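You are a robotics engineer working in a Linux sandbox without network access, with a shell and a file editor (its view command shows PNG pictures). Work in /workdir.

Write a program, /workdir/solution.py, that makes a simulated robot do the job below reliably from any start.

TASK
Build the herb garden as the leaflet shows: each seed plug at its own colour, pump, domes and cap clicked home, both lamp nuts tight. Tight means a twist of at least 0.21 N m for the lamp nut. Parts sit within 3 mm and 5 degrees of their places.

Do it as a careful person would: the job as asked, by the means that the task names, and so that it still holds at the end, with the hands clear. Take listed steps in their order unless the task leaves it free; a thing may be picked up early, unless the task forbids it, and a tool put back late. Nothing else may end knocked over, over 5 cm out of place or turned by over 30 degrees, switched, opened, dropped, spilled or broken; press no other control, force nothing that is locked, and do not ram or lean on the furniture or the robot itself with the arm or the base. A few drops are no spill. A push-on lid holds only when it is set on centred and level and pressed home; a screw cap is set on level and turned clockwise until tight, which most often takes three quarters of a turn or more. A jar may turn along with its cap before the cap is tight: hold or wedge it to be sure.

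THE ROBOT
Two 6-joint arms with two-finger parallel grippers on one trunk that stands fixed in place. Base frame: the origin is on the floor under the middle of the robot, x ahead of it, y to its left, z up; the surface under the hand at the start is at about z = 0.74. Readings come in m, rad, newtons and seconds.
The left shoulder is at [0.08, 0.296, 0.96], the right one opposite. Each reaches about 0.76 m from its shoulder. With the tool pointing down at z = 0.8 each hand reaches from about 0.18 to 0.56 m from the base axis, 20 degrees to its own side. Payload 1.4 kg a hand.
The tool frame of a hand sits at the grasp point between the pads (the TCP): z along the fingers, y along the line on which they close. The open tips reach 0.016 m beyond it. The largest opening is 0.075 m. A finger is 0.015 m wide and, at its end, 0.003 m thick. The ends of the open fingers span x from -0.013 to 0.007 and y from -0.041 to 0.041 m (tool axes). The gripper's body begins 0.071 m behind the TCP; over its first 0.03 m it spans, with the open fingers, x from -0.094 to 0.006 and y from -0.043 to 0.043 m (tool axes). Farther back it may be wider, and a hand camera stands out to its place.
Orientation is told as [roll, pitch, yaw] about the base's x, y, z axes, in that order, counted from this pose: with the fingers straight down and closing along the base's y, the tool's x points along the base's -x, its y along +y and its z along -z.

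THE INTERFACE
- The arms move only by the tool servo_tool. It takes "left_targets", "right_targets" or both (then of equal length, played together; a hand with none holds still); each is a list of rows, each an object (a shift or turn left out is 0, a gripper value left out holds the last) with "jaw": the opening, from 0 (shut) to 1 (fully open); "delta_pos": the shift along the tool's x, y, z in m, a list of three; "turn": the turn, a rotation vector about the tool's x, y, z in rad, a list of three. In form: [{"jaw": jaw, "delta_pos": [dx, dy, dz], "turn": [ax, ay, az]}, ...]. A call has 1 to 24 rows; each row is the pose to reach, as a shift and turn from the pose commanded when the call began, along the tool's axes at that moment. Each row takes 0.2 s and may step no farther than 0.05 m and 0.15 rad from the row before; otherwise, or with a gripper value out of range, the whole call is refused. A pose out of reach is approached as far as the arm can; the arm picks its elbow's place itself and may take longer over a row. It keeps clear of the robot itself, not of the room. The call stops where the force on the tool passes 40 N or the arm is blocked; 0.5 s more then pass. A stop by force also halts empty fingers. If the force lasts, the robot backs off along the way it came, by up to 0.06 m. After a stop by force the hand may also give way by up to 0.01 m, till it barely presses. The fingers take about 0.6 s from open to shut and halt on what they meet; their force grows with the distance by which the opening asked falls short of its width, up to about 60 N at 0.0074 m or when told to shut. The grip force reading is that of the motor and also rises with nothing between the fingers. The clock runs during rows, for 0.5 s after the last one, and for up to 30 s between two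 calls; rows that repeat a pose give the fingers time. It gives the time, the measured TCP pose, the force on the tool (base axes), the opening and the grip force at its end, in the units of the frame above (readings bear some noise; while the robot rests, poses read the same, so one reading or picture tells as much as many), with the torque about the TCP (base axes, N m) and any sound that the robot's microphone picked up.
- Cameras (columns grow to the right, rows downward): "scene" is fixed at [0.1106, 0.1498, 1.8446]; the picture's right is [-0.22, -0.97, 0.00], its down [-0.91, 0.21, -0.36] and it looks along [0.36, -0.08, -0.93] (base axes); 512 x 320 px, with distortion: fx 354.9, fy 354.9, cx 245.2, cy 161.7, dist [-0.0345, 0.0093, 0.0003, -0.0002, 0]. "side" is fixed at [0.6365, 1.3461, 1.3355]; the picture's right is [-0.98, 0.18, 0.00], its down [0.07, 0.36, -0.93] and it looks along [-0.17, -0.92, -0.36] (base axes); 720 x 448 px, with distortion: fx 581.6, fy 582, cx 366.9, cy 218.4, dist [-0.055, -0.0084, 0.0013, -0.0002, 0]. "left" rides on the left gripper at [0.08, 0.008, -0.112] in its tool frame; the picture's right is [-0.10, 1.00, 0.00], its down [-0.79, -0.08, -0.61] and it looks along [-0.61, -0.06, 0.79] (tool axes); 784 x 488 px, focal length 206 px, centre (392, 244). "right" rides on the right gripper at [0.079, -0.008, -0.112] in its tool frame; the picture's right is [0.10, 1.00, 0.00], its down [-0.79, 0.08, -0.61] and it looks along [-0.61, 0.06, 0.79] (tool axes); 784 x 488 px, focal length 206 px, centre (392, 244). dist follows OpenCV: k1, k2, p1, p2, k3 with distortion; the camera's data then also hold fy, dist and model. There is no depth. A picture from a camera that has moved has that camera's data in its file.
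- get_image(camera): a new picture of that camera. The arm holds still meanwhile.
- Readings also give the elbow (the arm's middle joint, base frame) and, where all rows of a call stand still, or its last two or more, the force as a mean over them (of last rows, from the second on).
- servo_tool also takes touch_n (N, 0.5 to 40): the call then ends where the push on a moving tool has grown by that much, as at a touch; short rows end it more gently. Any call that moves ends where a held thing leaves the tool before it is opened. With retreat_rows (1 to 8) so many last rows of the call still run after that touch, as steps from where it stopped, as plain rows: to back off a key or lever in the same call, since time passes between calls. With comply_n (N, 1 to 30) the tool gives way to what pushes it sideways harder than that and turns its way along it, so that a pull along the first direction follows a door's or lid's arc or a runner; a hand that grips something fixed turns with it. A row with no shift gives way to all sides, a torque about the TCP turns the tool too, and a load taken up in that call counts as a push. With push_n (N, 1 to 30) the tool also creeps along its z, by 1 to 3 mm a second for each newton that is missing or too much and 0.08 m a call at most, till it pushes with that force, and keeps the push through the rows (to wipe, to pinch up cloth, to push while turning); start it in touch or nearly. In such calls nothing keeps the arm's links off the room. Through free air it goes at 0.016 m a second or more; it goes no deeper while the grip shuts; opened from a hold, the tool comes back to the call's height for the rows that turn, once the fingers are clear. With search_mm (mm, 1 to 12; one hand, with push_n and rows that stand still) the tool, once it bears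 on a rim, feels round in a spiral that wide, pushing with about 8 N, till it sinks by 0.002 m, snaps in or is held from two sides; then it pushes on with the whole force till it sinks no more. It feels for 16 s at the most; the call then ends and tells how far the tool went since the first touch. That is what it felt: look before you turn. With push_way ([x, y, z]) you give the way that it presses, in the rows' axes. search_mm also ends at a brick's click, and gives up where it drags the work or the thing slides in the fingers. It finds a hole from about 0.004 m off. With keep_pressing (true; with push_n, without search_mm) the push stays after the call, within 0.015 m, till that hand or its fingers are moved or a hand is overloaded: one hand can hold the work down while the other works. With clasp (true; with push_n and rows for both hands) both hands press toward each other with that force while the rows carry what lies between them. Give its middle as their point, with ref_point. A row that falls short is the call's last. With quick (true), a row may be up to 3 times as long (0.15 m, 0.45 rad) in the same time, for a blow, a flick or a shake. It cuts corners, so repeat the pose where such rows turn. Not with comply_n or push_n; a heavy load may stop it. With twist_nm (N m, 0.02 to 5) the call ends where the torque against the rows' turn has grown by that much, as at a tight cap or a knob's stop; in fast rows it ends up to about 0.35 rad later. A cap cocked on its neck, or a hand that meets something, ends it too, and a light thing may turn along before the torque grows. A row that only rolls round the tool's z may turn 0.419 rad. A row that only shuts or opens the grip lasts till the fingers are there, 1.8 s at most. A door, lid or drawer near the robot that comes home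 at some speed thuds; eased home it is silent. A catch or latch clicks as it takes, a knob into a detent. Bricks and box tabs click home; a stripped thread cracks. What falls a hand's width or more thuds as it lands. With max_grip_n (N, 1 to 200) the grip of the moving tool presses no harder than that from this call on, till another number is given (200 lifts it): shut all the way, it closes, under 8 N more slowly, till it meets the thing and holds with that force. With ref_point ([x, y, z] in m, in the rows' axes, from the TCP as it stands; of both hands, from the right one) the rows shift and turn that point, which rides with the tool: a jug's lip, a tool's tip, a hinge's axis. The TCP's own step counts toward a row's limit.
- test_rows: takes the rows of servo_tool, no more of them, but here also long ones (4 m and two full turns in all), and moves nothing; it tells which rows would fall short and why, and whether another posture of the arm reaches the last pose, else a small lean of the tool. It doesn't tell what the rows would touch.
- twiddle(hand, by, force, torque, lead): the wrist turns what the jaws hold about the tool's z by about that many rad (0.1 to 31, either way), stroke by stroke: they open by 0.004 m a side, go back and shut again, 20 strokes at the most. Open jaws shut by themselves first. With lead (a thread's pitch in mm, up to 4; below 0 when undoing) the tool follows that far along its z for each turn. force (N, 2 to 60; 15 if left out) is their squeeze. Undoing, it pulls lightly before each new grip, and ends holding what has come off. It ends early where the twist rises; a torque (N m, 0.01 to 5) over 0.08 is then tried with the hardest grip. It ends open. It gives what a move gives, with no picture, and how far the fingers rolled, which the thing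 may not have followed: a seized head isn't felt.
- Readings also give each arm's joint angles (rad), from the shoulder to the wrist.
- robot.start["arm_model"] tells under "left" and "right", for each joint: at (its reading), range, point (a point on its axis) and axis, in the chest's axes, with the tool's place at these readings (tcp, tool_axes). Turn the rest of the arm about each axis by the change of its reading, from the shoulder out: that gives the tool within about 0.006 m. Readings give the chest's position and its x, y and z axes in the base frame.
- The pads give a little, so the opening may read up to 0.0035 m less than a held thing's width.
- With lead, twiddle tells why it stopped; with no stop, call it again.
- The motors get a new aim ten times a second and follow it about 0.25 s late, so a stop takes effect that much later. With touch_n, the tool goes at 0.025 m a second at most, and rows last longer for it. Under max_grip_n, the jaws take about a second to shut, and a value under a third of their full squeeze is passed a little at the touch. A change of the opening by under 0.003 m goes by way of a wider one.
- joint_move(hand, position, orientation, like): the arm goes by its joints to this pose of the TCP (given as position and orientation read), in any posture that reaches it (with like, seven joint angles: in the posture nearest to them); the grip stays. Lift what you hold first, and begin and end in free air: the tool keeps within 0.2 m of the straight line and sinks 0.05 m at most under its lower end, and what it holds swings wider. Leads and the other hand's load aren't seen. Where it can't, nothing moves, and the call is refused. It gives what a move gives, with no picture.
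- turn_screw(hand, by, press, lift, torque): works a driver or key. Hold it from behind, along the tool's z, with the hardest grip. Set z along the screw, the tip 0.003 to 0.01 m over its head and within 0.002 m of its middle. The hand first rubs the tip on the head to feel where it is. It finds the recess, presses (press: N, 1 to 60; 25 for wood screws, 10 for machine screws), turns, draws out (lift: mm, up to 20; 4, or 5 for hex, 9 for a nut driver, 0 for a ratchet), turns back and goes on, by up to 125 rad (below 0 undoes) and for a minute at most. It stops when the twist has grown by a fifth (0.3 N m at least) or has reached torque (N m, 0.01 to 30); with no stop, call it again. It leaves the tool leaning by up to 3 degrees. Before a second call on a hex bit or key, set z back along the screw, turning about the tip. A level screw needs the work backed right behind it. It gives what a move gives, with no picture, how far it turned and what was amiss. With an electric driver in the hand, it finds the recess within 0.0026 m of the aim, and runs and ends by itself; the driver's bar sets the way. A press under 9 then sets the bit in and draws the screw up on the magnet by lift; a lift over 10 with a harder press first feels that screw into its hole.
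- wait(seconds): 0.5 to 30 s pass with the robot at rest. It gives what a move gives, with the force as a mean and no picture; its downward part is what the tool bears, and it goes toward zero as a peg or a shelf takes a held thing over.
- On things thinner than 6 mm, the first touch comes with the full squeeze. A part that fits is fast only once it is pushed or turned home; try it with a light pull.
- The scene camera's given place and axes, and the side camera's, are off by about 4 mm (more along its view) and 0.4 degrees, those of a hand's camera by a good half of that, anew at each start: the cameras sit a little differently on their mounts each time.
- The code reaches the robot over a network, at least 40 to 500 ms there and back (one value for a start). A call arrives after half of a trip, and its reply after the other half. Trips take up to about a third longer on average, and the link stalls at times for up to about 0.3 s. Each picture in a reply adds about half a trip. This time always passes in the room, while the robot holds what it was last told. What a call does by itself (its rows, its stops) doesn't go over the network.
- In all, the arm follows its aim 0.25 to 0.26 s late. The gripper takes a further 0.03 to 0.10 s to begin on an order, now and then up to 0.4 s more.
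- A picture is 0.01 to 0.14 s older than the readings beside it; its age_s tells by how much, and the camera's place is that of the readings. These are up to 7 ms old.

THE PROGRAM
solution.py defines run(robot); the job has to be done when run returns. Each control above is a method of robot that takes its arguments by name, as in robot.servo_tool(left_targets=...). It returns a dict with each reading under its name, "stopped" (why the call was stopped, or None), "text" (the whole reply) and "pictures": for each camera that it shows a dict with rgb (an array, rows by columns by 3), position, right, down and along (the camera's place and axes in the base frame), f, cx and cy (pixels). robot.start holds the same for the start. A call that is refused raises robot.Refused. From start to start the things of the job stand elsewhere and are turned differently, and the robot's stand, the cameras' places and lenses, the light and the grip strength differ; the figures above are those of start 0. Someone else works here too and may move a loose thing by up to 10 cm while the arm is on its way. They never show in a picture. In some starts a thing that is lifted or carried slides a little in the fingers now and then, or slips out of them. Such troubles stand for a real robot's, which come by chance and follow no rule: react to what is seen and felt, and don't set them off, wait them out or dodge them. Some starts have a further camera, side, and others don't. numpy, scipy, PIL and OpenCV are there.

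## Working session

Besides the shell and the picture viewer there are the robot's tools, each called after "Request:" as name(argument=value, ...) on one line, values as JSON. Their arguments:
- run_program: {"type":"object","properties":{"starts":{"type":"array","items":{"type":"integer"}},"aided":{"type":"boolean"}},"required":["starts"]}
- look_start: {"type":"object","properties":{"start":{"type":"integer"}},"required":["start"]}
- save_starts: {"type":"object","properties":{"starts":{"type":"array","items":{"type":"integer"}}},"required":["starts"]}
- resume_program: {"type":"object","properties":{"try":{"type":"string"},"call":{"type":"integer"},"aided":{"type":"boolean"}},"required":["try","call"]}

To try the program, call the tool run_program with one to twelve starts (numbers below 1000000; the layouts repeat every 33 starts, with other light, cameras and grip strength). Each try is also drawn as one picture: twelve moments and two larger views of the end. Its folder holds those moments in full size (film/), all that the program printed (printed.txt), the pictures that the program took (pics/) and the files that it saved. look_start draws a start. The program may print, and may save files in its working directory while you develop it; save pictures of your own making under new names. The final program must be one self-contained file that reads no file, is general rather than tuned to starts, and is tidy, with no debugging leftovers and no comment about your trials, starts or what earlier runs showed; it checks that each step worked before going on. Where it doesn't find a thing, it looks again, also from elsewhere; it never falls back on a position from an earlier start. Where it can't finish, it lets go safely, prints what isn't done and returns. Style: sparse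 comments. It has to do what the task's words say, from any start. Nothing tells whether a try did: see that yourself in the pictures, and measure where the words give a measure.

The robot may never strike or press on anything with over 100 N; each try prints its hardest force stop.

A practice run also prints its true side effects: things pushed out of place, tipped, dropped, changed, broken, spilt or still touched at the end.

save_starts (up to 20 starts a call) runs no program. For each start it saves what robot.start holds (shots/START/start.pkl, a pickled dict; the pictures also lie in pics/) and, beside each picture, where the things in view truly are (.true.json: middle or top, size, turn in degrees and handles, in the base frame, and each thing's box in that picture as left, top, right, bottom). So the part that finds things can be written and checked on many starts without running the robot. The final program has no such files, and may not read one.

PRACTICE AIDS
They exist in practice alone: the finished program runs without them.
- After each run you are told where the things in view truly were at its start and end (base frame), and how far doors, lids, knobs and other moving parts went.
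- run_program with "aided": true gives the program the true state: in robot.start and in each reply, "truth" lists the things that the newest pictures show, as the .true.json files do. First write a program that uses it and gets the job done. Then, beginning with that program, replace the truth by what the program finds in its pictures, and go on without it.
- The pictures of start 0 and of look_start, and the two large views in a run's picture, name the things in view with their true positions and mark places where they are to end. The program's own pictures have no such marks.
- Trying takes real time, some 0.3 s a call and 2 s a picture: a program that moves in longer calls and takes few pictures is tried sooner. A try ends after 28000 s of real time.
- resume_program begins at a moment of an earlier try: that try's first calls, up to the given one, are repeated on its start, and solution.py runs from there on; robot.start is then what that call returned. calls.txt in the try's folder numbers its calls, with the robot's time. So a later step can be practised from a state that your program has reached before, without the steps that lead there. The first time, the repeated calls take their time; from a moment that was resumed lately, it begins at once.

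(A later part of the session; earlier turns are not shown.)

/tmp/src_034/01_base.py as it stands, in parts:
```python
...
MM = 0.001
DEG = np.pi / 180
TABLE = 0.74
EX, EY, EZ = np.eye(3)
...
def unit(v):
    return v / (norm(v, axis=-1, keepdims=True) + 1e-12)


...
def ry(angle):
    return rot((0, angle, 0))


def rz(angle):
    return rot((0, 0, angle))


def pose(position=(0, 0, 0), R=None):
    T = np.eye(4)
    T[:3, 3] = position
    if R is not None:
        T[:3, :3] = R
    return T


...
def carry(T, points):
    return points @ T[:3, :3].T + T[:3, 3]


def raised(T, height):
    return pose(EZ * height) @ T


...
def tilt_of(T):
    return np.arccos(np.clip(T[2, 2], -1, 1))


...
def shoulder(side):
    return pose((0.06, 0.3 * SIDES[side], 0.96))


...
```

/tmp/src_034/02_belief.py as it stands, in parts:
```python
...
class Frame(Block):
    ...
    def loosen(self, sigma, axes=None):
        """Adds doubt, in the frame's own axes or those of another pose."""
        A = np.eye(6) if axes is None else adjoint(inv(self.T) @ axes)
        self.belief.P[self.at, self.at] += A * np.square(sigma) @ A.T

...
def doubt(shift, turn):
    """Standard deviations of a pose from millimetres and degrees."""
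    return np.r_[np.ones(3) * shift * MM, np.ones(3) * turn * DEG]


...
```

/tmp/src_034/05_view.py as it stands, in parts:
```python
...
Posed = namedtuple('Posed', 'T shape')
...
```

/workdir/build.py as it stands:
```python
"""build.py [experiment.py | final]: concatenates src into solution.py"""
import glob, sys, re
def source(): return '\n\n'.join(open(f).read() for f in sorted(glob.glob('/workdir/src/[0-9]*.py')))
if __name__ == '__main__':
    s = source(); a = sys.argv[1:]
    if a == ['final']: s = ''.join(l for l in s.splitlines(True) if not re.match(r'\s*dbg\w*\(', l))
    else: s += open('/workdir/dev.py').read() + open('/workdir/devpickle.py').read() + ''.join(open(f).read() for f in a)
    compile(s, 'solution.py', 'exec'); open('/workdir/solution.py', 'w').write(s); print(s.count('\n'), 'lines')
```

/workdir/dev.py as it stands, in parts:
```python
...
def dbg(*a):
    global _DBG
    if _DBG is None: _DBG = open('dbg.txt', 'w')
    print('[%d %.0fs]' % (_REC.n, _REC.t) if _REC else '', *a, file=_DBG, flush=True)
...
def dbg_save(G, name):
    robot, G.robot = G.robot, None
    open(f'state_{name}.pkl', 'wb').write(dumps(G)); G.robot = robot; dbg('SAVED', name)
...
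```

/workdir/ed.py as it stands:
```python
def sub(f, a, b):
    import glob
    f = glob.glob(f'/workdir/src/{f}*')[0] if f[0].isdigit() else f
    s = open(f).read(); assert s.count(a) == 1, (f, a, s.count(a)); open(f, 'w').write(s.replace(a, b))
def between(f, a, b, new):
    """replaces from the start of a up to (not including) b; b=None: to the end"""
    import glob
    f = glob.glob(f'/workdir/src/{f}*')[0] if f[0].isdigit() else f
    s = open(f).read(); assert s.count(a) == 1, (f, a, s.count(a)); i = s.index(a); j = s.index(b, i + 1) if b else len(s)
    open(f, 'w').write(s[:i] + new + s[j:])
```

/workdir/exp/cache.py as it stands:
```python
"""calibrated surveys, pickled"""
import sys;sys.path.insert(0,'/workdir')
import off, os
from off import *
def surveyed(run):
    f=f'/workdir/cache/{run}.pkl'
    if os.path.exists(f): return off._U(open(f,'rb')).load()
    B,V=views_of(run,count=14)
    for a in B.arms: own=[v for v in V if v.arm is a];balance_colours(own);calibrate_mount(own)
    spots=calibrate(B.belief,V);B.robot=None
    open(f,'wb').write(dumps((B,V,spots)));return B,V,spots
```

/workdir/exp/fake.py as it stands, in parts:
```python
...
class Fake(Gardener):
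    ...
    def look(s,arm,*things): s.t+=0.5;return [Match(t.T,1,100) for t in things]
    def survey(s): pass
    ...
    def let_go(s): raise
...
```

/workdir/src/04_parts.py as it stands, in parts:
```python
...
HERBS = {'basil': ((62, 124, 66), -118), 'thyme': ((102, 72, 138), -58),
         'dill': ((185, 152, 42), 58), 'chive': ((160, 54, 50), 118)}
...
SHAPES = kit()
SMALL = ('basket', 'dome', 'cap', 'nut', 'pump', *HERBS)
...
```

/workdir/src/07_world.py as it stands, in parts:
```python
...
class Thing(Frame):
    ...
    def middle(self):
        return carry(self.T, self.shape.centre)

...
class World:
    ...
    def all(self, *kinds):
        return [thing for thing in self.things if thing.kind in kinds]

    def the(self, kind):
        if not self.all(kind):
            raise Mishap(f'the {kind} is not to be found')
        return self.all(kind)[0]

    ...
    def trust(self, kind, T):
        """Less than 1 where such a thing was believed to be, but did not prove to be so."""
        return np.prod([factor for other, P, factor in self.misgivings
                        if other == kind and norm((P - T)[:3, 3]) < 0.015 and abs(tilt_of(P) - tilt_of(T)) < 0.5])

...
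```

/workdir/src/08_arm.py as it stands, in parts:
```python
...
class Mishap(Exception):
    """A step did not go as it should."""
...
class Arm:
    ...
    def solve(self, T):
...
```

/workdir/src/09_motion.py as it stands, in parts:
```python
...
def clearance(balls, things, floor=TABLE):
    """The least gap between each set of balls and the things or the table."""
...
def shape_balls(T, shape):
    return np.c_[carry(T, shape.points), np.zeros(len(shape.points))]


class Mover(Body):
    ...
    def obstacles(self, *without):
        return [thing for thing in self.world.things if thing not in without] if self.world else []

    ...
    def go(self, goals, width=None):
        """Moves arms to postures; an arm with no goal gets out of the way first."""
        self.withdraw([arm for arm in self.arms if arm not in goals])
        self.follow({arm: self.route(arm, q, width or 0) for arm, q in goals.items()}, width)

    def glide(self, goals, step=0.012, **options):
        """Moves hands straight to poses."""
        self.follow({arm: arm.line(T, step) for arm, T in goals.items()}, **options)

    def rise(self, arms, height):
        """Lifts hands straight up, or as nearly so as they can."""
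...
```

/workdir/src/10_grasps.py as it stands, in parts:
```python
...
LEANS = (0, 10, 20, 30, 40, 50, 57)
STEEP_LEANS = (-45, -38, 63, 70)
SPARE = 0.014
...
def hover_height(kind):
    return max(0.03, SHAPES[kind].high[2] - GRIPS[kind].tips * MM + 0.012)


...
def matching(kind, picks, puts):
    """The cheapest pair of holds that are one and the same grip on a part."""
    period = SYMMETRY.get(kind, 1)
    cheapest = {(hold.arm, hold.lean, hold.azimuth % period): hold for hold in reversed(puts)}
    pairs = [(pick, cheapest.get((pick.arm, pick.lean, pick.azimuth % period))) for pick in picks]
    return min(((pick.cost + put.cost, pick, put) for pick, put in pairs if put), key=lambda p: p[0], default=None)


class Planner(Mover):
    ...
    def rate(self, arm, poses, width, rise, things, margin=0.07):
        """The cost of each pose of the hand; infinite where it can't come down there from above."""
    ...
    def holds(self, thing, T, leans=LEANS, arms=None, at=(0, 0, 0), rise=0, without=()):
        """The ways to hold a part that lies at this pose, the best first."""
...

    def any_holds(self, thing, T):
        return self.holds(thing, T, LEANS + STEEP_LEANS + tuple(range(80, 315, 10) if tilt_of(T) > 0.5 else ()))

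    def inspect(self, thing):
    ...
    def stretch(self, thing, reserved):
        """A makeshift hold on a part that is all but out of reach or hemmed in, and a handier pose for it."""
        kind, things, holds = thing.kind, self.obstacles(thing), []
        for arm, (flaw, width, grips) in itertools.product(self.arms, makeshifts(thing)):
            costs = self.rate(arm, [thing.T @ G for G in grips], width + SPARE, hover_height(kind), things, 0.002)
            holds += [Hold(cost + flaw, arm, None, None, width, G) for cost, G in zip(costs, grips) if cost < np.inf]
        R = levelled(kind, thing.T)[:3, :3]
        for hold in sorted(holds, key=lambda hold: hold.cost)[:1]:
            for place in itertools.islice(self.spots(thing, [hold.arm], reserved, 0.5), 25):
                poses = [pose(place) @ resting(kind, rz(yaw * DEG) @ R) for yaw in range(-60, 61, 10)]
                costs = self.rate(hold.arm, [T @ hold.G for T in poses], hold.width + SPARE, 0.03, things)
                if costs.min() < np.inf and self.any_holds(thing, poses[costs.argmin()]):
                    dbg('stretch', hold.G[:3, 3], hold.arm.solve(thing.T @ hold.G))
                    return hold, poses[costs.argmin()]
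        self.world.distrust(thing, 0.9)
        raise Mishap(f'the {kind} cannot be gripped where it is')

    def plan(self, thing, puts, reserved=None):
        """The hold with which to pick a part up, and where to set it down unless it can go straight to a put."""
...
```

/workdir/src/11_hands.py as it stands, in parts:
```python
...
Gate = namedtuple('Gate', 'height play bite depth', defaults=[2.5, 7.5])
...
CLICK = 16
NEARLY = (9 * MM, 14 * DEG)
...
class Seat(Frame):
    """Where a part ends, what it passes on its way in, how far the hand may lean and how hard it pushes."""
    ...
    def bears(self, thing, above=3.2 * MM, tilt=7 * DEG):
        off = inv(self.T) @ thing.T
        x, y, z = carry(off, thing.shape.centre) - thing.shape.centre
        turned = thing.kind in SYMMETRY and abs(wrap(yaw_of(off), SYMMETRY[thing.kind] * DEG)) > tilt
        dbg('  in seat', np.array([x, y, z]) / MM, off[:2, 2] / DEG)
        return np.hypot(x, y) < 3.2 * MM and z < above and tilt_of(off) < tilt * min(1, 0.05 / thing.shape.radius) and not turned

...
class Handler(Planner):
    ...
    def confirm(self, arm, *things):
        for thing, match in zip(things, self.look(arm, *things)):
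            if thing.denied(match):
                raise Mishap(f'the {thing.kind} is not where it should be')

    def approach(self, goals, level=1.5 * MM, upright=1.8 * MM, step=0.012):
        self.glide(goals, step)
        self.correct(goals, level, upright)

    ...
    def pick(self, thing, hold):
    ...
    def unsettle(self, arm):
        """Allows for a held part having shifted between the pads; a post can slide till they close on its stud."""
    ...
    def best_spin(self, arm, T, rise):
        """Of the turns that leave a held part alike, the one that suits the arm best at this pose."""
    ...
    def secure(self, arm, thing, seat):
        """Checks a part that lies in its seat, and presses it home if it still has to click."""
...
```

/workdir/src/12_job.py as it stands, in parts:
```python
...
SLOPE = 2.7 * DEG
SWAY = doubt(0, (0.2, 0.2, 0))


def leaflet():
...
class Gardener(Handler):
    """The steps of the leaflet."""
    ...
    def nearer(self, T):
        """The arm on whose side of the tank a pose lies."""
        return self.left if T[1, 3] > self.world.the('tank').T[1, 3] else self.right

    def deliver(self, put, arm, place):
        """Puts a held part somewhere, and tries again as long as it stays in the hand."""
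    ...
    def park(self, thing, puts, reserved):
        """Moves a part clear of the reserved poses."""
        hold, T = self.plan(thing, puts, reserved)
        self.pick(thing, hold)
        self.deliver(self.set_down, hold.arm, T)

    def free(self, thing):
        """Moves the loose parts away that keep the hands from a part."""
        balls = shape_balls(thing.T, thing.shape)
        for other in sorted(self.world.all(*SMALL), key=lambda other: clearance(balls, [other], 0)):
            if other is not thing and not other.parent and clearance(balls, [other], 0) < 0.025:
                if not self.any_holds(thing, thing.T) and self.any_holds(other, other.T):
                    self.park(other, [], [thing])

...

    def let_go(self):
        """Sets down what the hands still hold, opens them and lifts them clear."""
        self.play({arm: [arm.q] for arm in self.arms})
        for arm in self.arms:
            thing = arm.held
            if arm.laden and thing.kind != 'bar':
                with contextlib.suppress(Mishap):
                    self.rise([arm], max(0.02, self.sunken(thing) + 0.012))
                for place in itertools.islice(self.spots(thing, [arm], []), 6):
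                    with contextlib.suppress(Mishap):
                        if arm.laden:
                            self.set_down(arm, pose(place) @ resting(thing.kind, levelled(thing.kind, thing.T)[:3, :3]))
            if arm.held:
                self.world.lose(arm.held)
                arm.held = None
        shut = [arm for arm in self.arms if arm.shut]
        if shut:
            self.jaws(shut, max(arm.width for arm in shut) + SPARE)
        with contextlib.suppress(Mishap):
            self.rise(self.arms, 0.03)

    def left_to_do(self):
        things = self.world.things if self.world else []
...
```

```bash
cd /workdir && python - <<'E'
from ed import *
sub('12',"self.rise(self.arms, 0.03)\n\n    def left","self.rise(self.arms, 0.06)\n\n    def left")
sub('10',"""                costs = self.rate(hold.arm, [T @ hold.G for T in poses], hold.width + SPARE, 0.03, things)
""","""                costs = self.rate(hold.arm, [T @ hold.G for T in poses], hold.width + SPARE, 0.03, things)
                costs[clearance(np.array([shape_balls(raised(T, 0.01), thing.shape) for T in poses]), things, 0) < 9 * MM] = np.inf
""")
E
timeout 300 python exp/top.py 025_start127 039_start160; ls runs/039_start160 runs/039_start160/film
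```

```text
025_start127 the dome cannot be gripped where it is
[ 0.7895 -0.1483  0.74  ] r 0.744 0
039_start160 the dome cannot be gripped where it is
[ 0.7891 -0.1486  0.74  ] r 0.743 0
runs/039_start160:
calls.txt
dbg.txt
film
film.png
log.pkl
pics
printed.txt
solution.py
views.pkl

runs/039_start160/film:
00_0s.png
01_6s.png
02_6s.png
03_15s.png
04_24s.png
05_52s.png
06_52s.png
07_58s.png
08_63s.png
09_69s.png
10_69s.png
11_69s.png
```

Request:
look_start(start=160)

```text
time_s: 0.0
left_position: [0.3098, 0.2451, 0.978]
left_orientation: [0.002, -0.002, -0.005]
left_contact_force: [-0.2, -0.3, 0.8]
left_wrist_torque: [0.03, 0.02, 0.01]
left_width: 0.0752
left_gripper_force: 0.0
left_joint angles: [0.187, 0.101, 0.0, 1.726, 1.312, 1.573, 0.182]
left_elbow: [0.1085, 0.2927, 1.2227]
right_position: [0.2866, -0.4243, 0.9764]
right_orientation: [-0.007, 0.012, -0.011]
right_contact_force: [1.0, -0.6, -0.1]
right_wrist_torque: [-0.03, 0.0, 0.02]
right_width: 0.075
right_gripper_force: 0.0
right_joint angles: [-0.426, 0.106, 0.0, 1.731, 1.314, 1.583, -0.415]
right_elbow: [0.1017, -0.3203, 1.2212]
chest position: [0.0001, 0.0001, 0.96]
chest axes: [[1.0, 0.0004, 0.0], [-0.0004, 1.0, 0.0], [0.0, 0.0, 1.0]]
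pictures: runs/042_start160/pics/000_scene.png, runs/042_start160/pics/000_right.png, runs/042_start160/pics/000_left.png, runs/042_start160/pics/000_side.png
```

View /workdir/v/b.png

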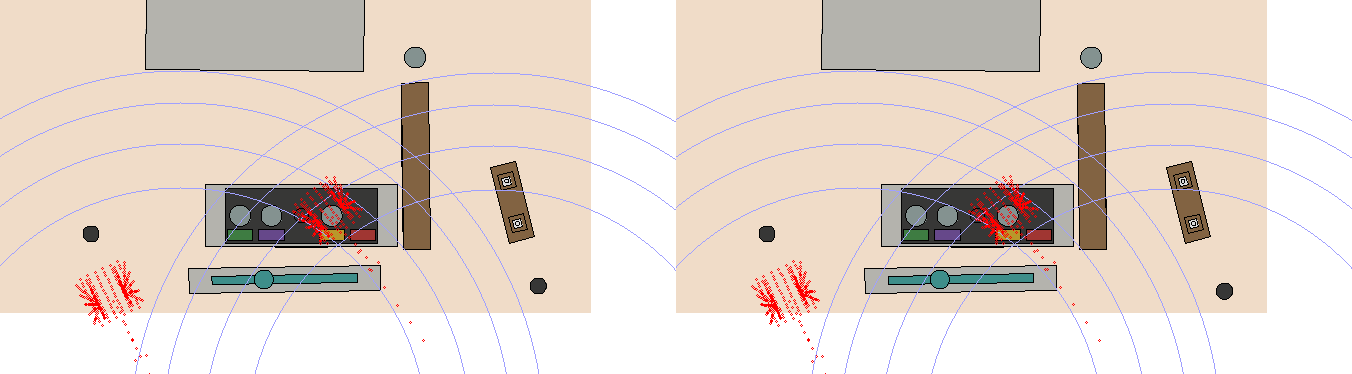

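View /workdir/runs/042_start160/pics/000_scene.png

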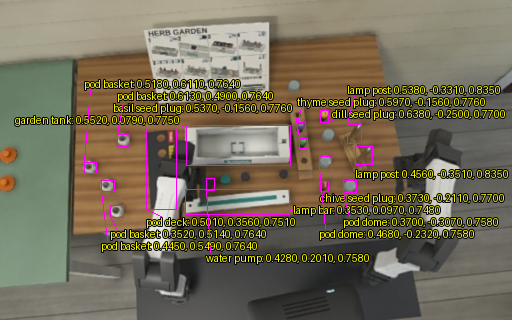

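```bash
cd /workdir && python - <<'E'
from ed import *
between('12',"    def free(self, thing):","    def let_go(self):",'''    def raking(self, arm, thing):
        """A slanting post's pose before a stroke, and the stroke: toward the arm, or first aside if that way is barred."""
        def room(aside):
            shifts = np.array([(0, aside / 2, 0), (0, aside, 0), (-0.03, aside, 0), (-0.06, aside, 0)]) @ R.T
            balls = np.vstack([shape_balls(pose(shift) @ thing.T, thing.shape) for shift in shifts])
            return min(clearance(balls, self.obstacles(thing, arm.held), 0), 0.006) - 0.01 * abs(aside)

        x, y, _ = thing.middle - shoulder(arm.side)[:3, 3]
        R = rz(np.arctan2(y, x))
        axes, aside = pose((*thing.middle[:2], TABLE), R), max(0.012 * np.arange(-8, 9), key=room)
        x, y, z = carry(inv(axes) @ thing.T, thing.shape.points).T
        if aside:
            foot, shift = (0.008, -np.sign(aside) * (y.max() + 0.008 + RUN_UP), 0.014), EY * np.clip(1.3 * aside, -0.03, 0.03)
        else:
            foot, shift = ((x + z * np.tan(SLANT)).max() - 0.004 + RUN_UP, 0, 0.018), -0.03 * EX
        return axes @ pose(foot, ry(-SLANT)), R @ shift

    def rake(self, arm, thing):
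        """Draws a part that is out of reach nearer with a post from the holder, and puts the post back."""
        puts = [(post, self.holds(post, self.raking(arm, thing)[0], LEANS, [arm], rise=0.04))
                for post in self.world.all('post') if post.parent and post not in self.done.values()]
        pairs = [(pair, post) for post, holds in puts if (pair := matching('post', self.any_holds(post, post.T), holds))]
        if not pairs:
            return
        (_, hold, _), post = min(pairs, key=lambda entry: entry[0][0])
        holder = self.world.the('holder')
        seat = Seat(holder, 'post', (inv(holder.T) @ post.T)[:3, 3] / MM, [Gate(21, 1.1)], 57)
        self.pick(post, hold)
        for _ in range(8):
            start, shift = self.raking(arm, thing)
            start = start @ self.best_spin(arm, start, 0.04)
            self.go({arm: arm.solve(raised(start, 0.04) @ inv(post.local))})
            self.unsettle(arm)
            self.confirm(arm, thing, post)
            start = self.raking(arm, thing)[0] @ self.best_spin(arm, self.raking(arm, thing)[0], 0.04)
            self.approach({arm: start @ inv(post.local)}, 3 * MM, 3 * MM)
            dbg('  raking', shift / MM, (post.T - start)[:3, 3] / MM, arm.q)
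            self.glide({arm: pose(shift + RUN_UP * unit(shift)) @ start @ inv(post.local)}, 0.004)
            dbg('  raked', (post.T - start)[:3, 3] / MM)
            thing.local = pose(shift) @ thing.T
            thing.loosen(doubt((5, 5, 0), 0), np.eye(4))
            self.rise([arm], 0.04)
            self.confirm(arm, thing)
            dbg('  now', thing.T[:3, 3], thing.T[:2, 2])
            if self.any_holds(thing, pose(0.01 * start[:3, 0] * (1, 1, 0)) @ thing.T):
                break
        self.deliver(self.insert, arm, seat)
        self.secure(arm, post, seat)

    def free(self, thing):
        """Moves the loose parts away that keep the hands from a part, or draws it nearer."""
        balls = shape_balls(thing.T, thing.shape)
        for other in sorted(self.world.all(*SMALL), key=lambda other: clearance(balls, [other], 0)):
            if other is not thing and not other.parent and clearance(balls, [other], 0) < 0.025:
                if not self.any_holds(thing, thing.T) and self.any_holds(other, other.T):
                    self.park(other, [], [thing])
        far = {arm: norm((thing.middle - shoulder(arm.side)[:3, 3])[:2]) for arm in self.arms}
        if min(far.values()) > 0.66 and not self.any_holds(thing, thing.T):
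            self.rake(min(far, key=far.get), thing)

    def fit(self, anchor, kind, *place):
        """Fetches a part, regripping it on the way if need be, and fits it."""
        seat = self.world.expected = Seat(anchor, kind, *place)
        loose = [thing for thing in self.world.all(kind) if thing not in self.done.values()]
        if not loose:
            raise Mishap(f'no {kind} is to be found')
        thing = min(loose, key=lambda thing: norm(thing.middle - seat.T[:3, 3]) / self.world.trust(kind, thing.T) ** 3)
        for _ in range(5):
            puts = self.holds(thing, seat.T, seat.leans, [self.nearer(seat.T)] * (kind in ('post', 'nut')), rise=seat.overhead)
            puts = [put for put in puts if kind != 'post' or put.azimuth % 180 == 90]
            if not puts:
                raise Mishap(f'the place of the {kind} cannot be reached')
            if seat.bears(thing, *NEARLY * (seat.force == CLICK)) and self.world.trust(kind, thing.T) == 1:
                arm = puts[0].arm
                self.go({arm: arm.solve(raised(seat.T @ puts[0].G, hover_height(kind)))}, puts[0].width + SPARE)
                break
            self.free(thing)
            hold, T = self.plan(thing, puts)
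            arm = hold.arm
            self.pick(thing, hold)
            if T is None:
                self.deliver(self.start_nut if kind == 'nut' else self.insert, arm, seat)
                break
            self.deliver(self.set_down, arm, T)
        else:
            raise Mishap(f'no grip on the {kind} serves to fit it')
        self.secure(arm, thing, seat)
        self.world.expected, self.clicked = None, False
        return thing

''')
sub('12',"SWAY = doubt(0, (0.2, 0.2, 0))\n","SWAY = doubt(0, (0.2, 0.2, 0))\nSLANT, RUN_UP = 42 * DEG, 0.012\n")
between('12',"        self.pick(post, hold)\n        for _ in range(8):","        self.deliver(self.insert, arm, seat)\n        self.secure(arm, post",'''        self.pick(post, hold)
        grip = self.best_spin(arm, self.raking(arm, thing)[0], 0.04)
        self.go({arm: arm.solve(raised(self.raking(arm, thing)[0], 0.04) @ grip @ inv(post.local))})
        for _ in range(8):
            self.unsettle(arm)
            self.confirm(arm, thing, post)
            dbg('  now', thing.T[:3, 3], thing.T[:2, 2])
            start, shift = self.raking(arm, thing)
            if self.any_holds(thing, pose(0.015 * start[:3, 0] * (1, 1, 0)) @ thing.T):
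                break
            T = start @ grip @ inv(post.local)
            self.glide({arm: raised(T, 0.04)})
            self.approach({arm: T}, 3 * MM, 3 * MM)
            dbg('  raking', shift / MM, (post.T - start)[:3, 3] / MM, arm.q)
            self.glide({arm: pose(shift + RUN_UP * unit(shift)) @ T}, 0.004)
            dbg('  raked', (post.T - start)[:3, 3] / MM)
            self.glide({arm: pose(shift + 0.008 * EZ) @ T})
            self.rise([arm], 0.032)
            thing.local = pose(shift) @ thing.T
            thing.loosen(doubt((5, 5, 0), 0), np.eye(4))
''')
E
cat > exp/r.py <<'E'

def main(robot):
    G = Gardener(robot); G.survey()
    d = max(G.world.all('dome'), key=lambda t: t.T[0, 3]); dbg('far', d.T[:3, 3])
    for p in G.world.all(*HERBS):
        if p.T[0, 3] > 0.5: G.park(p, [], [Posed(pose((0.6, y, TABLE)), SHAPES['tank']) for y in (-0.3, -0.2, -0.1)])
    dbg_save(G, 'r')
    try: G.free(d); G.park(d, [], [])
    finally: G.look(G.right, d)
E
timeout 300 python exp/fake.py -v 039_start160 2>&1 | grep -v -E "approach|line up|in seat|sunk" | tail -60
```

```text
  down [-0.  0.  1.]
pick basil right lean 50 cost 3.0 [ 0.5498 -0.1501  0.746 ]
gripped basil [0.0] spare 20
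  in hand [ 0.  0. -0. -0.  0.  0.]
  down [-0. -0.  1.]
pick thyme right lean 40 cost 2.1 [ 0.6099 -0.1491  0.7459]
gripped thyme [0.0] spare 26
  in hand [ 0. -0. -0. -0.  0. -0.]
  down [-0. -0.  1.]
pick dill right lean 30 cost 2.7 [ 0.6533 -0.244   0.74  ]
gripped dill [0.0] spare 26
  in hand [-0.  0.  0.  0.  0.  0.]
  down [-0. -0.  1.]
pick chive right lean 20 cost 0.7 [ 0.3859 -0.2071  0.7401]
gripped chive [0.0] spare 26
  in hand [ 0. -0. -0. -0.  0.  0.]
  down [-0. -0.  1.]
pick dome right lean 10 cost 0.0 [ 0.4808 -0.2265  0.74  ]
gripped dome [0.0] spare 26
  in hand [ 0.  0. -0. -0.  0. -0.]
set down dome [ 0.365  -0.0176  0.7558]
pick dome left lean 10 cost 0.3 [ 0.365  -0.0176  0.7558]
gripped dome [0.0] spare 26
  in hand [ 0.  0. -0. -0.  0. -0.]
  pressed 16 [ 0.  0.  0. -0.  0.  0.] False
  pressed 24 [ 0.  0.  0. -0.  0.  0.] False
  down [-0.  0. -0.]
pick dome right lean 20 cost 1.6 [ 0.5815 -0.252   0.74  ]
tight route -0.007553504315879037 50
gripped dome [0.0] spare 23
  in hand [ 0.  0. -0. -0.  0. -0.]
set down dome [ 0.365  -0.0176  0.7558]
pick dome left lean 10 cost 0.3 [ 0.365  -0.0176  0.7558]
gripped dome [0.0] spare 26
  in hand [ 0. -0. -0. -0.  0. -0.]
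  pressed 16 [ 0.  0.  0. -0.  0. -0.] False
  pressed 24 [ 0.  0.  0. -0.  0. -0.] False
  down [-0.  0. -0.]
pick dome right lean 20 cost 1.2 [ 0.3833 -0.3021  0.74  ]
gripped dome [0.0] spare 26
  in hand [ 0. -0. -0. -0.  0. -0.]
tight route -0.0003282627214367638 25
  pressed 16 [ 0.  0. -0. -0.  0.  0.] False
  pressed 24 [ 0.  0. -0. -0.  0.  0.] False
  down [-0. -0. -0.]
pick post right lean 10 cost 0.2 [ 0.4702 -0.3459  0.748 ]
tight route -0.0011135990072904632 25
gripped post [0.0] spare 26
  in hand [ 0.  0. -0.  0.  0.  0.]
tight route -0.004564614819545138 50
  now [ 0.7891 -0.1486  0.74  ] [-0.  0.]
  raking [  6.1013 -29.373    0.    ] [-0. -0. -0.] [ 0.2771  1.0471  0.9754  0.2511 -0.0801 -0.0063]
  raked [  8.5418 -41.1222  -0.    ]
  now [ 0.7952 -0.1779  0.74  ] [-0.  0.]
  raking [  2.5553 -15.3893   0.    ] [-0. -0. -0.] [ 0.2367  1.0506  0.9693  0.254  -0.0804 -0.0056]
  raked [  4.5208 -27.2272  -0.    ]
  now [ 0.7978 -0.1933  0.74  ] [-0.  0.]
MISHAP chive dome a pose is out of reach
MISHAP a pose is out of reach ['build:456', 'build:444', 'fit:389', 'free:371', 'rake:350', 'glide:136', 'line:101', 'solve:90']
039_start160 sim 615 cpu 12 [0.485 0.07 ] [10, 20] pump:l10 v cap:l10 v nut:r20 v nut:l10 v pump:l10 deck:l10 basket:l30 basket:l10 basket:l20 basket:l30 basil:r50 thyme:r40 dill:r30 chive:r20 dome:r10 v dome:l10 dome:r20 T-8 v dome:l10 dome:r20 T-0 post:r10 T-1 T-5
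```

```bash
cd /workdir && python - <<'E'
from ed import *
sub('12',"self.raking(arm, thing)[0], LEANS, [arm], rise=0.04))","self.raking(arm, thing)[0], [30], [arm], rise=0.04))")
E
timeout 300 python exp/fake.py -v 039_start160 2>&1 | grep -v -E "approach|line up|in seat|sunk" | sed -n '/pick post/,$p' | head -50; python build.py exp/r.py
```

```text
pick post right lean 30 cost 1.7 [ 0.5515 -0.3251  0.748 ]
tight route -0.00030912014088721115 25
gripped post [0.0] spare 26
  in hand [ 0.  0. -0.  0.  0.  0.]
  now [ 0.7891 -0.1486  0.74  ] [-0.  0.]
  raking [  6.1013 -29.373    0.    ] [-0.  0. -0.] [ 0.2839  0.939   1.486  -0.5028 -0.1009  0.0127]
  raked [  8.5418 -41.1222  -0.    ]
  now [ 0.7952 -0.1779  0.74  ] [-0.  0.]
  raking [  2.5553 -15.3893   0.    ] [-0.  0. -0.] [ 0.2434  0.9412  1.4822 -0.5009 -0.1009  0.0135]
  raked [  4.5208 -27.2272  -0.    ]
  now [ 0.7978 -0.1933  0.74  ] [-0.  0.]
  raking [-29.6912  -4.2935   0.    ] [-0.  0. -0.] [ 0.1443  1.1063  1.1299 -0.3144 -0.0265  0.0393]
  raked [-41.5676  -6.011   -0.    ]
  now [ 0.7681 -0.1976  0.74  ] [-0.  0.]
  raking [-29.6912  -4.2935   0.    ] [-0.  0. -0.] [ 0.1444  0.9865  1.3729 -0.4377 -0.0266  0.0393]
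  raked [-41.5676  -6.011   -0.    ]
  now [ 0.7384 -0.2019  0.74  ] [-0.  0.]
  raking [-29.6912  -4.2935   0.    ] [-0.  0. -0.] [ 0.1445  0.8865  1.5755 -0.5403 -0.0267  0.0393]
  raked [-41.5676  -6.011   -0.    ]
  now [ 0.7087 -0.2062  0.74  ] [-0.  0.]
  raking [-29.6912  -4.2935   0.    ] [-0.  0. -0.] [ 0.1446  0.7979  1.7545 -0.6308 -0.0268  0.0392]
  raked [-41.5676  -6.011    0.    ]
  now [ 0.679  -0.2105  0.74  ] [-0.  0.]
  raking [-29.6912  -4.2935   0.    ] [-0.  0.  0.] [ 0.1448  0.7171  1.9176 -0.713  -0.0269  0.0392]
  raked [-41.5676  -6.011    0.    ]
  now [ 0.6493 -0.2148  0.74  ] [-0.  0.]
  raking [-29.6912  -4.2935   0.    ] [-0.  0.  0.] [ 0.1449  0.6417  2.0693 -0.7893 -0.0271  0.0391]
  raked [-41.5676  -6.011    0.    ]
  down [-0. -0.  1.]
pick dome right lean 30 cost 1.4 [ 0.6196 -0.2191  0.74  ]
gripped dome [0.0] spare 20
  in hand [ 0.  0. -0. -0.  0.  0.]
set down dome [ 0.49  -0.245  0.74 ]
pick dome right lean 20 cost 0.7 [ 0.49  -0.245  0.74 ]
gripped dome [0.0] spare 26
  in hand [ 0.  0. -0. -0.  0. -0.]
  pressed 16 [ 0.  0. -0. -0.  0.  0.] False
  pressed 24 [ 0.  0. -0. -0.  0.  0.] False
  down [-0. -0. -0.]
pick cap left lean 10 cost 1.8 [0.3625 0.1424 0.7558]
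gripped cap [0.0] spare 26
  in hand [ 0.  0. -0.  0.  0.  0.]
tight route -0.0013652300250004065 25
  pressed 16 [ 0. -0.  0.  0.  0. -0.] False
  pressed 24 [ 0. -0.  0.  0.  0. -0.] False
  down [-0.  0. -0.]
pick post right lean 20 cost 0.9 [ 0.5515 -0.3251  0.748 ]
tight route -0.00047273041490802914 25
gripped post [0.0] spare 26
  in hand [ 0.  0. -0.  0.  0.  0.]
2763 lines
```

```bash
cd /workdir && python - <<'E'
from ed import *
sub('10',"""    def any_holds(self, thing, T):
        return self.holds(thing, T, LEANS + STEEP_LEANS + tuple(range(80, 315, 10) if tilt_of(T) > 0.5 else ()))
""","""    def any_holds(self, thing, T, *without):
        leans = LEANS + STEEP_LEANS + tuple(range(80, 315, 10) if tilt_of(T) > 0.5 else ())
        return self.holds(thing, T, leans, without=without)
""")
sub('12',"* (1, 1, 0)) @ thing.T):","* (1, 1, 0)) @ thing.T, post):")
E
timeout 300 python exp/fake.py -v 039_start160 2>&1 | grep -E "now|pick" | sed -n '/pick post/,$p' | head -12; python build.py exp/r.py
```

```text
pick post right lean 30 cost 1.7 [ 0.5515 -0.3251  0.748 ]
  now [ 0.7891 -0.1486  0.74  ] [-0.  0.]
  now [ 0.7952 -0.1779  0.74  ] [-0.  0.]
  now [ 0.7978 -0.1933  0.74  ] [-0.  0.]
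  now [ 0.7681 -0.1976  0.74  ] [-0.  0.]
  now [ 0.7384 -0.2019  0.74  ] [-0.  0.]
pick dome right lean 50 cost 5.6 [ 0.7384 -0.2019  0.74  ]
pick dome right lean 20 cost 0.7 [ 0.49  -0.245  0.74 ]
pick cap left lean 10 cost 1.8 [0.3625 0.1424 0.7558]
pick post right lean 20 cost 0.9 [ 0.5515 -0.3251  0.748 ]
pick post left lean 30 cost 1.4 [ 0.34  -0.155  0.74 ]
pick post right lean 20 cost 1.0 [ 0.4702 -0.3459  0.748 ]
2764 lines
```

Request:
run_program(starts=[28,127,160,193])

```text
start 28: the program ran to its end; ended at 236 s after 143 calls; force stops 0; side effects: none; picture: runs/043_start28/film.png
truly, at the start (base frame, m): garden tank middle [0.552, 0.079, 0.775], turned -94.0 degrees; pod deck middle [0.501, 0.356, 0.751], turned 2.0 degrees; pod basket middle [0.352, 0.514, 0.764], turned -117.0 degrees; basil seed plug middle [0.537, -0.156, 0.776], turned -90.0 degrees; pod basket middle [0.445, 0.549, 0.764], turned -11.0 degrees; thyme seed plug middle [0.597, -0.156, 0.776], turned -90.0 degrees; pod basket middle [0.613, 0.49, 0.764], turned -157.0 degrees; dill seed plug middle [0.638, -0.25, 0.77], turned 22.0 degrees; pod basket middle [0.518, 0.611, 0.764], turned -35.0 degrees; chive seed plug middle [0.373, -0.211, 0.77], turned -1.0 degrees; lamp bar middle [0.353, 0.097, 0.748], turned -90.0 degrees; lamp post middle [0.456, -0.351, 0.835], turned -76.0 degrees; lamp post middle [0.538, -0.331, 0.835], turned -76.0 degrees; water pump middle [0.428, 0.201, 0.758], turned 60.0 degrees; pod dome middle [0.37, -0.307, 0.758], turned 132.0 degrees; pod dome middle [0.468, -0.232, 0.758], turned -65.0 degrees
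truly, at the end (base frame, m): garden tank middle [0.552, 0.079, 0.775], turned -94.0 degrees; pod deck middle [0.501, 0.356, 0.751], turned 2.0 degrees; pod basket middle [0.352, 0.514, 0.764], turned -117.0 degrees; basil seed plug middle [0.336, -0.391, 0.77], turned -119.0 degrees; pod basket middle [0.445, 0.549, 0.764], turned -11.0 degrees; thyme seed plug middle [0.352, -0.002, 0.786], turned -60.0 degrees; pod basket middle [0.613, 0.49, 0.764], turned -157.0 degrees; dill seed plug middle [0.457, -0.444, 0.77], turned 13.0 degrees; pod basket middle [0.518, 0.611, 0.764], turned -35.0 degrees; chive seed plug middle [0.373, -0.211, 0.77], turned -1.0 degrees; lamp bar middle [0.353, 0.097, 0.748], turned -90.0 degrees; lamp post middle [0.456, -0.352, 0.835], turned -76.0 degrees; lamp post middle [0.536, -0.331, 0.835], turned -76.0 degrees; water pump middle [0.428, 0.201, 0.758], turned 60.0 degrees; pod dome middle [0.37, -0.307, 0.758], turned 132.0 degrees; pod dome middle [0.468, -0.232, 0.758], turned -65.0 degrees
, line 1949, in grasp
    raise Surprise(f'the {thing.kind} cannot be gripped as planned')
<run_path>.Surprise: the dome cannot be gripped as planned

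start 127: the program ran to its end; ended at 237 s after 152 calls; force stops 0; side effects: none; picture: runs/043_start127/film.png
truly, at the start (base frame, m): garden tank middle [0.552, 0.078, 0.775], turned -94.0 degrees; pod deck middle [0.501, 0.355, 0.751], turned 2.0 degrees; pod basket middle [0.352, 0.514, 0.764], turned -117.0 degrees; basil seed plug middle [0.537, -0.156, 0.776], turned -90.0 degrees; pod basket middle [0.446, 0.549, 0.764], turned -11.0 degrees; thyme seed plug middle [0.597, -0.156, 0.776], turned -90.0 degrees; pod basket middle [0.614, 0.49, 0.764], turned -157.0 degrees; dill seed plug middle [0.638, -0.25, 0.77], turned 22.0 degrees; pod basket middle [0.519, 0.611, 0.764], turned -35.0 degrees; chive seed plug middle [0.373, -0.212, 0.77], turned -1.0 degrees; lamp bar middle [0.353, 0.097, 0.748], turned -90.0 degrees; lamp post middle [0.456, -0.352, 0.835], turned -76.0 degrees; lamp post middle [0.538, -0.331, 0.835], turned -76.0 degrees; water pump middle [0.428, 0.201, 0.758], turned 60.0 degrees; pod dome middle [0.37, -0.307, 0.758], turned 132.0 degrees; pod dome middle [0.467, -0.232, 0.758], turned -65.0 degrees
truly, at the end (base frame, m): garden tank middle [0.552, 0.078, 0.775], turned -94.0 degrees; pod deck middle [0.501, 0.355, 0.751], turned 2.0 degrees; pod basket middle [0.352, 0.514, 0.764], turned -117.0 degrees; basil seed plug middle [0.35, -0.006, 0.786], turned -60.0 degrees; pod basket middle [0.446, 0.549, 0.764], turned -11.0 degrees; thyme seed plug middle [0.368, -0.423, 0.77], turned -121.0 degrees; pod basket middle [0.614, 0.49, 0.764], turned -157.0 degrees; dill seed plug middle [0.449, -0.443, 0.77], turned 13.0 degrees; pod basket middle [0.519, 0.611, 0.764], turned -35.0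 degrees; chive seed plug middle [0.373, -0.212, 0.77], turned -1.0 degrees; lamp bar middle [0.353, 0.097, 0.748], turned -90.0 degrees; lamp post middle [0.456, -0.352, 0.835], turned -76.0 degrees; lamp post middle [0.538, -0.33, 0.835], turned -76.0 degrees; water pump middle [0.428, 0.201, 0.758], turned 60.0 degrees; pod dome middle [0.37, -0.307, 0.758], turned 132.0 degrees; pod dome middle [0.467, -0.232, 0.758], turned -65.0 degrees

start 160: the program ran to its end; ended at 253 s after 155 calls; force stops 0; side effects: none; picture: runs/043_start160/film.png
truly, at the start (base frame, m): garden tank middle [0.552, 0.079, 0.775], turned -94.0 degrees; pod deck middle [0.501, 0.356, 0.751], turned 2.0 degrees; pod basket middle [0.352, 0.514, 0.764], turned -117.0 degrees; basil seed plug middle [0.537, -0.156, 0.776], turned -90.0 degrees; pod basket middle [0.445, 0.549, 0.764], turned -11.0 degrees; thyme seed plug middle [0.597, -0.156, 0.776], turned -90.0 degrees; pod basket middle [0.613, 0.49, 0.764], turned -157.0 degrees; dill seed plug middle [0.638, -0.25, 0.77], turned 22.0 degrees; pod basket middle [0.518, 0.611, 0.764], turned -35.0 degrees; chive seed plug middle [0.373, -0.211, 0.77], turned -1.0 degrees; lamp bar middle [0.353, 0.097, 0.748], turned -90.0 degrees; lamp post middle [0.456, -0.351, 0.835], turned -76.0 degrees; lamp post middle [0.538, -0.331, 0.835], turned -76.0 degrees; water pump middle [0.428, 0.201, 0.758], turned 60.0 degrees; pod dome middle [0.37, -0.307, 0.758], turned 132.0 degrees; pod dome middle [0.468, -0.232, 0.758], turned -65.0 degrees
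truly, at the end (base frame, m): garden tank middle [0.552, 0.079, 0.775], turned -94.0 degrees; pod deck middle [0.501, 0.356, 0.751], turned 2.0 degrees; pod basket middle [0.352, 0.514, 0.764], turned -117.0 degrees; basil seed plug middle [0.333, -0.391, 0.77], turned -120.0 degrees; pod basket middle [0.445, 0.549, 0.764], turned -11.0 degrees; thyme seed plug middle [0.354, -0.003, 0.786], turned -60.0 degrees; pod basket middle [0.613, 0.49, 0.764], turned -157.0 degrees; dill seed plug middle [0.454, -0.444, 0.77], turned 2.0 degrees; pod basket middle [0.518, 0.611, 0.764], turned -35.0 degrees; chive seed plug middle [0.373, -0.211, 0.77], turned -1.0 degrees; lamp bar middle [0.353, 0.097, 0.748], turned -90.0 degrees; lamp post middle [0.456, -0.351, 0.835], turned -76.0 degrees; lamp post middle [0.539, -0.332, 0.835], turned -76.0 degrees; water pump middle [0.428, 0.201, 0.758], turned 60.0 degrees; pod dome middle [0.37, -0.307, 0.758], turned 132.0 degrees; pod dome middle [0.468, -0.232, 0.758], turned -65.0 degrees

start 193: the program ran to its end; ended at 287 s after 202 calls; force stops 0; side effects: none; picture: runs/043_start193/film.png
truly, at the start (base frame, m): garden tank middle [0.552, 0.079, 0.775], turned -94.0 degrees; pod deck middle [0.501, 0.356, 0.751], turned 2.0 degrees; pod basket middle [0.352, 0.514, 0.764], turned -117.0 degrees; basil seed plug middle [0.537, -0.156, 0.776], turned -90.0 degrees; pod basket middle [0.445, 0.549, 0.764], turned -11.0 degrees; thyme seed plug middle [0.597, -0.156, 0.776], turned -90.0 degrees; pod basket middle [0.613, 0.49, 0.764], turned -157.0 degrees; dill seed plug middle [0.638, -0.25, 0.77], turned 22.0 degrees; pod basket middle [0.518, 0.611, 0.764], turned -35.0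 degrees; chive seed plug middle [0.373, -0.211, 0.77], turned -1.0 degrees; lamp bar middle [0.353, 0.097, 0.748], turned -90.0 degrees; lamp post middle [0.456, -0.351, 0.835], turned -76.0 degrees; lamp post middle [0.538, -0.331, 0.835], turned -76.0 degrees; water pump middle [0.428, 0.201, 0.758], turned 60.0 degrees; pod dome middle [0.37, -0.307, 0.758], turned 132.0 degrees; pod dome middle [0.468, -0.232, 0.758], turned -65.0 degrees
truly, at the end (base frame, m): garden tank middle [0.552, 0.079, 0.775], turned -94.0 degrees; pod deck middle [0.501, 0.356, 0.751], turned 2.0 degrees; pod basket middle [0.352, 0.514, 0.764], turned -117.0 degrees; basil seed plug middle [0.333, -0.394, 0.77], turned -120.0 degrees; pod basket middle [0.445, 0.549, 0.764], turned -11.0 degrees; thyme seed plug middle [0.353, -0.004, 0.786], turned -61.0 degrees; pod basket middle [0.613, 0.49, 0.764], turned -157.0 degrees; dill seed plug middle [0.456, -0.445, 0.77], turned 13.0 degrees; pod basket middle [0.518, 0.611, 0.764], turned -35.0 degrees; chive seed plug middle [0.373, -0.211, 0.77], turned -1.0 degrees; lamp bar middle [0.353, 0.097, 0.748], turned -90.0 degrees; lamp post middle [0.456, -0.351, 0.835], turned -76.0 degrees; lamp post middle [0.539, -0.331, 0.835], turned -76.0 degrees; water pump middle [0.428, 0.201, 0.758], turned 60.0 degrees; pod dome middle [0.37, -0.307, 0.758], turned 132.0 degrees; pod dome middle [0.468, -0.232, 0.758], turned -65.0 degrees
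```

```bash
cd /workdir && for s in 28 127 160 193; do echo == $s; sed -n '/pick post/,$p' runs/043_start$s/dbg.txt | grep -E "pick|now|rak|MISHAP|sunk|down|in seat|watch|gripped|stop|sought" | cut -c1-150; done
```

```text
== 28
[66 113s] pick post right lean 30 cost 1.7 [ 0.473 -0.348  0.748]
[70 120s] gripped post [-0.6000000000000015] spare 26
[75 130s]   now [ 0.79 -0.15  0.74] [-0.  0.]
[79 136s]   raking [  6.031 -29.388   0.   ] [-0.298  2.374 -2.589] [ 0.284  0.941  1.501 -0.527 -0.093  0.021]
[80 139s]   raked [  9.498 -41.772  -3.   ]
[83 141s]   now [ 0.796 -0.18   0.74 ] [-0.  0.]
[86 146s]   raking [  2.518 -15.395   0.   ] [2.482 1.434 2.003] [ 0.246  0.939  1.489 -0.51  -0.106  0.019]
[87 148s]   raked [  4.319 -27.971  -4.151]
[90 151s]   now [ 0.796 -0.198  0.74 ] [-0.  0.]
[96 161s]   raking [-29.715  -4.129   0.   ] [2.013 0.996 1.962] [ 0.145  1.086  1.175 -0.349 -0.033  0.045]
[97 164s]   raked [-36.146  -4.358   7.047]
[100 166s]   now [ 0.777 -0.201  0.74 ] [-0.  0.]
[106 175s]   raking [-29.72   -4.092   0.   ] [3.127 2.305 3.38 ] [ 0.147  1.008  1.335 -0.436 -0.036  0.045]
[107 178s]   raked [-34.599  -2.601   5.263]
[110 181s]   now [ 0.758 -0.202  0.74 ] [-0.  0.]
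[113 185s]   raking [-29.711  -4.155   0.   ] [ 1.84  -0.189  0.999] [ 0.145  0.941  1.475 -0.504 -0.033  0.045]
[114 188s]   raked [-35.016  -6.475   7.355]
[117 190s]   now [ 0.74  -0.205  0.74 ] [-0.  0.]
[120 195s]   raking [-29.714  -4.134   0.   ] [5.492 2.733 9.22 ] [ 0.148  0.877  1.593 -0.576 -0.033  0.045]
[121 198s]   raked [-33.968  -4.964   9.673]
[124 201s]   now [ 0.724 -0.208  0.74 ] [-0.  0.]
[126 208s]   watch 27
[134 219s]   sunk 5.1
[135 221s]   down [ 1.091 -1.35   2.702]
[138 224s]   in seat [ 0.661 -0.691 -0.065] [ 0.277 -0.123]
[138 224s] pick dome right lean 50 cost 5.9 [ 0.723 -0.207  0.74 ]
[142 236s]     sought dome 0.62 0.92 [ 4.17  -0.082  2.233  0.156 -1.49   4.231]
    self.pick(thing, hold)
  File "solution.py", line 1970, in pick
    raise Surprise(f'the {thing.kind} cannot be gripped as planned')
<run_path>.Surprise: the dome cannot be gripped as planned
== 127
[67 116s] pick post right lean 30 cost 1.7 [ 0.556 -0.326  0.747]
[71 124s] gripped post [-0.400000000000001] spare 26
[75 130s]   now [ 0.793 -0.148  0.74 ] [-0. -0.]
[78 134s]   raking [  6.095 -29.374   0.   ] [ 2.013 -0.217  4.082] [ 0.282  0.94   1.494 -0.518 -0.098  0.017]
[79 137s]   raked [  7.08  -41.281  -3.213]
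[82 140s]   now [ 0.799 -0.178  0.74 ] [-0. -0.]
[86 146s]   raking [  2.54  -15.392   0.   ] [ 4.194 -0.674  3.155] [ 0.24   0.954  1.479 -0.525 -0.099  0.017]
[87 148s]   raked [  2.433 -28.75   -6.675]
[90 151s]   now [ 0.801 -0.195  0.74 ] [-0. -0.]
[95 160s]   raking [-29.703  -4.208   0.   ] [ 3.245 -0.052  1.06 ] [ 0.141  1.117  1.14  -0.349 -0.026  0.042]
[96 163s]   raked [-37.477  -6.268   2.361]
[99 165s]   now [ 0.773 -0.198  0.74 ] [-0. -0.]
[104 173s]   raking [-29.699  -4.24    0.   ] [ 2.769 -0.396  3.043] [ 0.14   1.     1.359 -0.445 -0.021  0.045]
[105 176s]   raked [-36.725  -5.548   2.376]
[108 179s]   now [ 0.747 -0.2    0.74 ] [-0. -0.]
[114 188s]   raking [-29.685  -4.335   0.   ] [ 2.665 -1.397  1.058] [ 0.144  0.915  1.552 -0.562 -0.028  0.042]
[115 191s]   raked [-37.671  -5.302   2.765]
[118 194s]   now [ 0.721 -0.205  0.74 ] [-0. -0.]
[131 208s]   sunk 6.4
[132 210s]   down [0.076 2.532 0.267]
[135 213s]   in seat [0.865 1.479 0.257] [0.273 0.159]
[135 213s] pick dome right lean 50 cost 5.2 [ 0.722 -0.203  0.74 ]
[141 224s] gripped dome [-1.3999999999999984] spare 26
[143 225s] set down dome [ 0.35 -0.14  0.74]
== 160
[65 118s] pick post right lean 30 cost 1.7 [ 0.552 -0.326  0.748]
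[69 126s] gripped post [-0.5000000000000022] spare 26
[73 132s]   now [ 0.789 -0.149  0.74 ] [-0. -0.]
[76 137s]   raking [  6.091 -29.375   0.   ] [2.974 0.621 3.969] [ 0.285  0.944  1.481 -0.511 -0.105  0.012]
[77 140s]   raked [ 10.263 -40.93   -0.529]
[80 143s]   now [ 0.793 -0.177  0.74 ] [-0.  0.]
[87 154s]   raking [  2.572 -15.386   0.   ] [4.393 0.569 3.88 ] [ 0.246  0.941  1.497 -0.531 -0.106  0.01 ]
[88 157s]   raked [  4.412 -28.159  -4.351]
[91 159s]   now [ 0.795 -0.192  0.74 ] [-0. -0.]
[95 167s]   raking [-29.683  -4.352   0.   ] [3.393 0.809 3.685] [ 0.147  1.1    1.153 -0.348 -0.029  0.035]
[96 170s]   raked [-36.562  -5.322   4.002]
[99 173s]   now [ 0.774 -0.195  0.74 ] [-0. -0.]
[103 179s]   raking [-29.682  -4.356   0.   ] [4.011 0.495 4.157] [ 0.147  1.013  1.332 -0.44  -0.029  0.035]
[104 182s]   raked [-36.242  -4.394   4.794]
[107 185s]   now [ 0.754 -0.198  0.74 ] [-0. -0.]
[111 191s]   raking [-29.68   -4.367   0.   ] [3.939 1.192 3.399] [ 0.148  0.945  1.477 -0.52  -0.029  0.035]
[112 195s]   raked [-35.799  -4.658   5.726]
[115 197s]   now [ 0.735 -0.203  0.74 ] [-0. -0.]
[118 202s]   raking [-29.692  -4.289   0.   ] [5.395 1.403 8.917] [ 0.145  0.875  1.599 -0.576 -0.028  0.035]
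[119 205s]   raked [-36.464  -3.214   4.84 ]
[122 208s]   now [ 0.714 -0.203  0.74 ] [-0. -0.]
[132 219s]   sunk 3.1
[133 221s]   down [ 1.888 -0.286  4.066]
[136 224s]   in seat [ 0.621 -0.831  0.386] [ 0.223 -0.047]
[136 224s] pick dome right lean 50 cost 5.5 [ 0.714 -0.203  0.74 ]
[146 242s] gripped dome [-1.5999999999999972] spare 26
[148 243s] set down dome [ 0.35 -0.14  0.74]
== 193
[66 118s] pick post right lean 30 cost 1.7 [ 0.551 -0.326  0.748]
[70 126s] gripped post [-0.5000000000000022] spare 26
[74 132s]   now [ 0.788 -0.149  0.74 ] [-0.  0.]
[77 136s]   raking [  6.099 -29.374   0.   ] [4.055 1.179 8.164] [ 0.288  0.934  1.499 -0.529 -0.115  0.012]
[78 140s]   raked [ 10.26  -41.607   1.695]
[81 142s]   now [ 0.793 -0.178  0.74 ] [-0.  0.]
[85 148s]   raking [  2.571 -15.387   0.   ] [0.811 3.18  0.158] [ 0.252  0.94   1.508 -0.536 -0.116  0.01 ]
[86 151s]   raked [  6.377 -28.099  -1.634]
[89 153s]   now [ 0.795 -0.192  0.74 ] [-0.  0.]
[92 159s]   raking [-29.68   -4.373   0.   ] [ 2.342 -0.222  1.897] [ 0.147  1.093  1.171 -0.354 -0.036  0.033]
[93 162s]   raked [-35.64  -6.59   3.8 ]
[96 165s]   now [ 0.772 -0.196  0.74 ] [-0. -0.]
[99 169s]   raking [-29.686  -4.328   0.   ] [4.11  2.011 9.354] [ 0.149  0.994  1.356 -0.45  -0.038  0.033]
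[100 173s]   raked [-35.516  -4.335   5.952]
[103 175s]   now [ 0.752 -0.198  0.74 ] [-0. -0.]
[110 186s]   raking [-29.679  -4.376   0.   ] [ 4.218 -0.009  4.426] [ 0.147  0.934  1.495 -0.527 -0.036  0.03 ]
[111 190s]   raked [-34.743  -6.293   6.373]
[114 192s]   now [ 0.734 -0.202  0.74 ] [-0. -0.]
[118 198s]   raking [-29.689  -4.308   0.   ] [-0.248 -2.164 -2.638] [ 0.146  0.878  1.602 -0.548 -0.043  0.03 ]
[119 201s]   raked [-36.104  -5.906   3.702]
[122 204s]   now [ 0.711 -0.204  0.74 ] [-0. -0.]
[137 220s]   sunk -1.5
[138 221s]   sunk -0.7
[142 225s]   sunk -1.5
[143 226s]   sunk -1.5
[147 229s]   sunk -1.2
[148 231s]   sunk -1.2
[164 245s]   sunk -1.3
[165 247s]   sunk -1.3
[182 260s]   sunk 8.4
[183 261s]   down [-1.486  0.25   0.102]
[186 264s]   in seat [0.522 0.458 0.331] [0.252 0.123]
[186 264s] pick dome right lean 50 cost 5.6 [ 0.712 -0.204  0.74 ]
[193 276s] gripped dome [-1.3999999999999984] spare 26
[195 278s] set down dome [ 0.35 -0.14  0.74]
```

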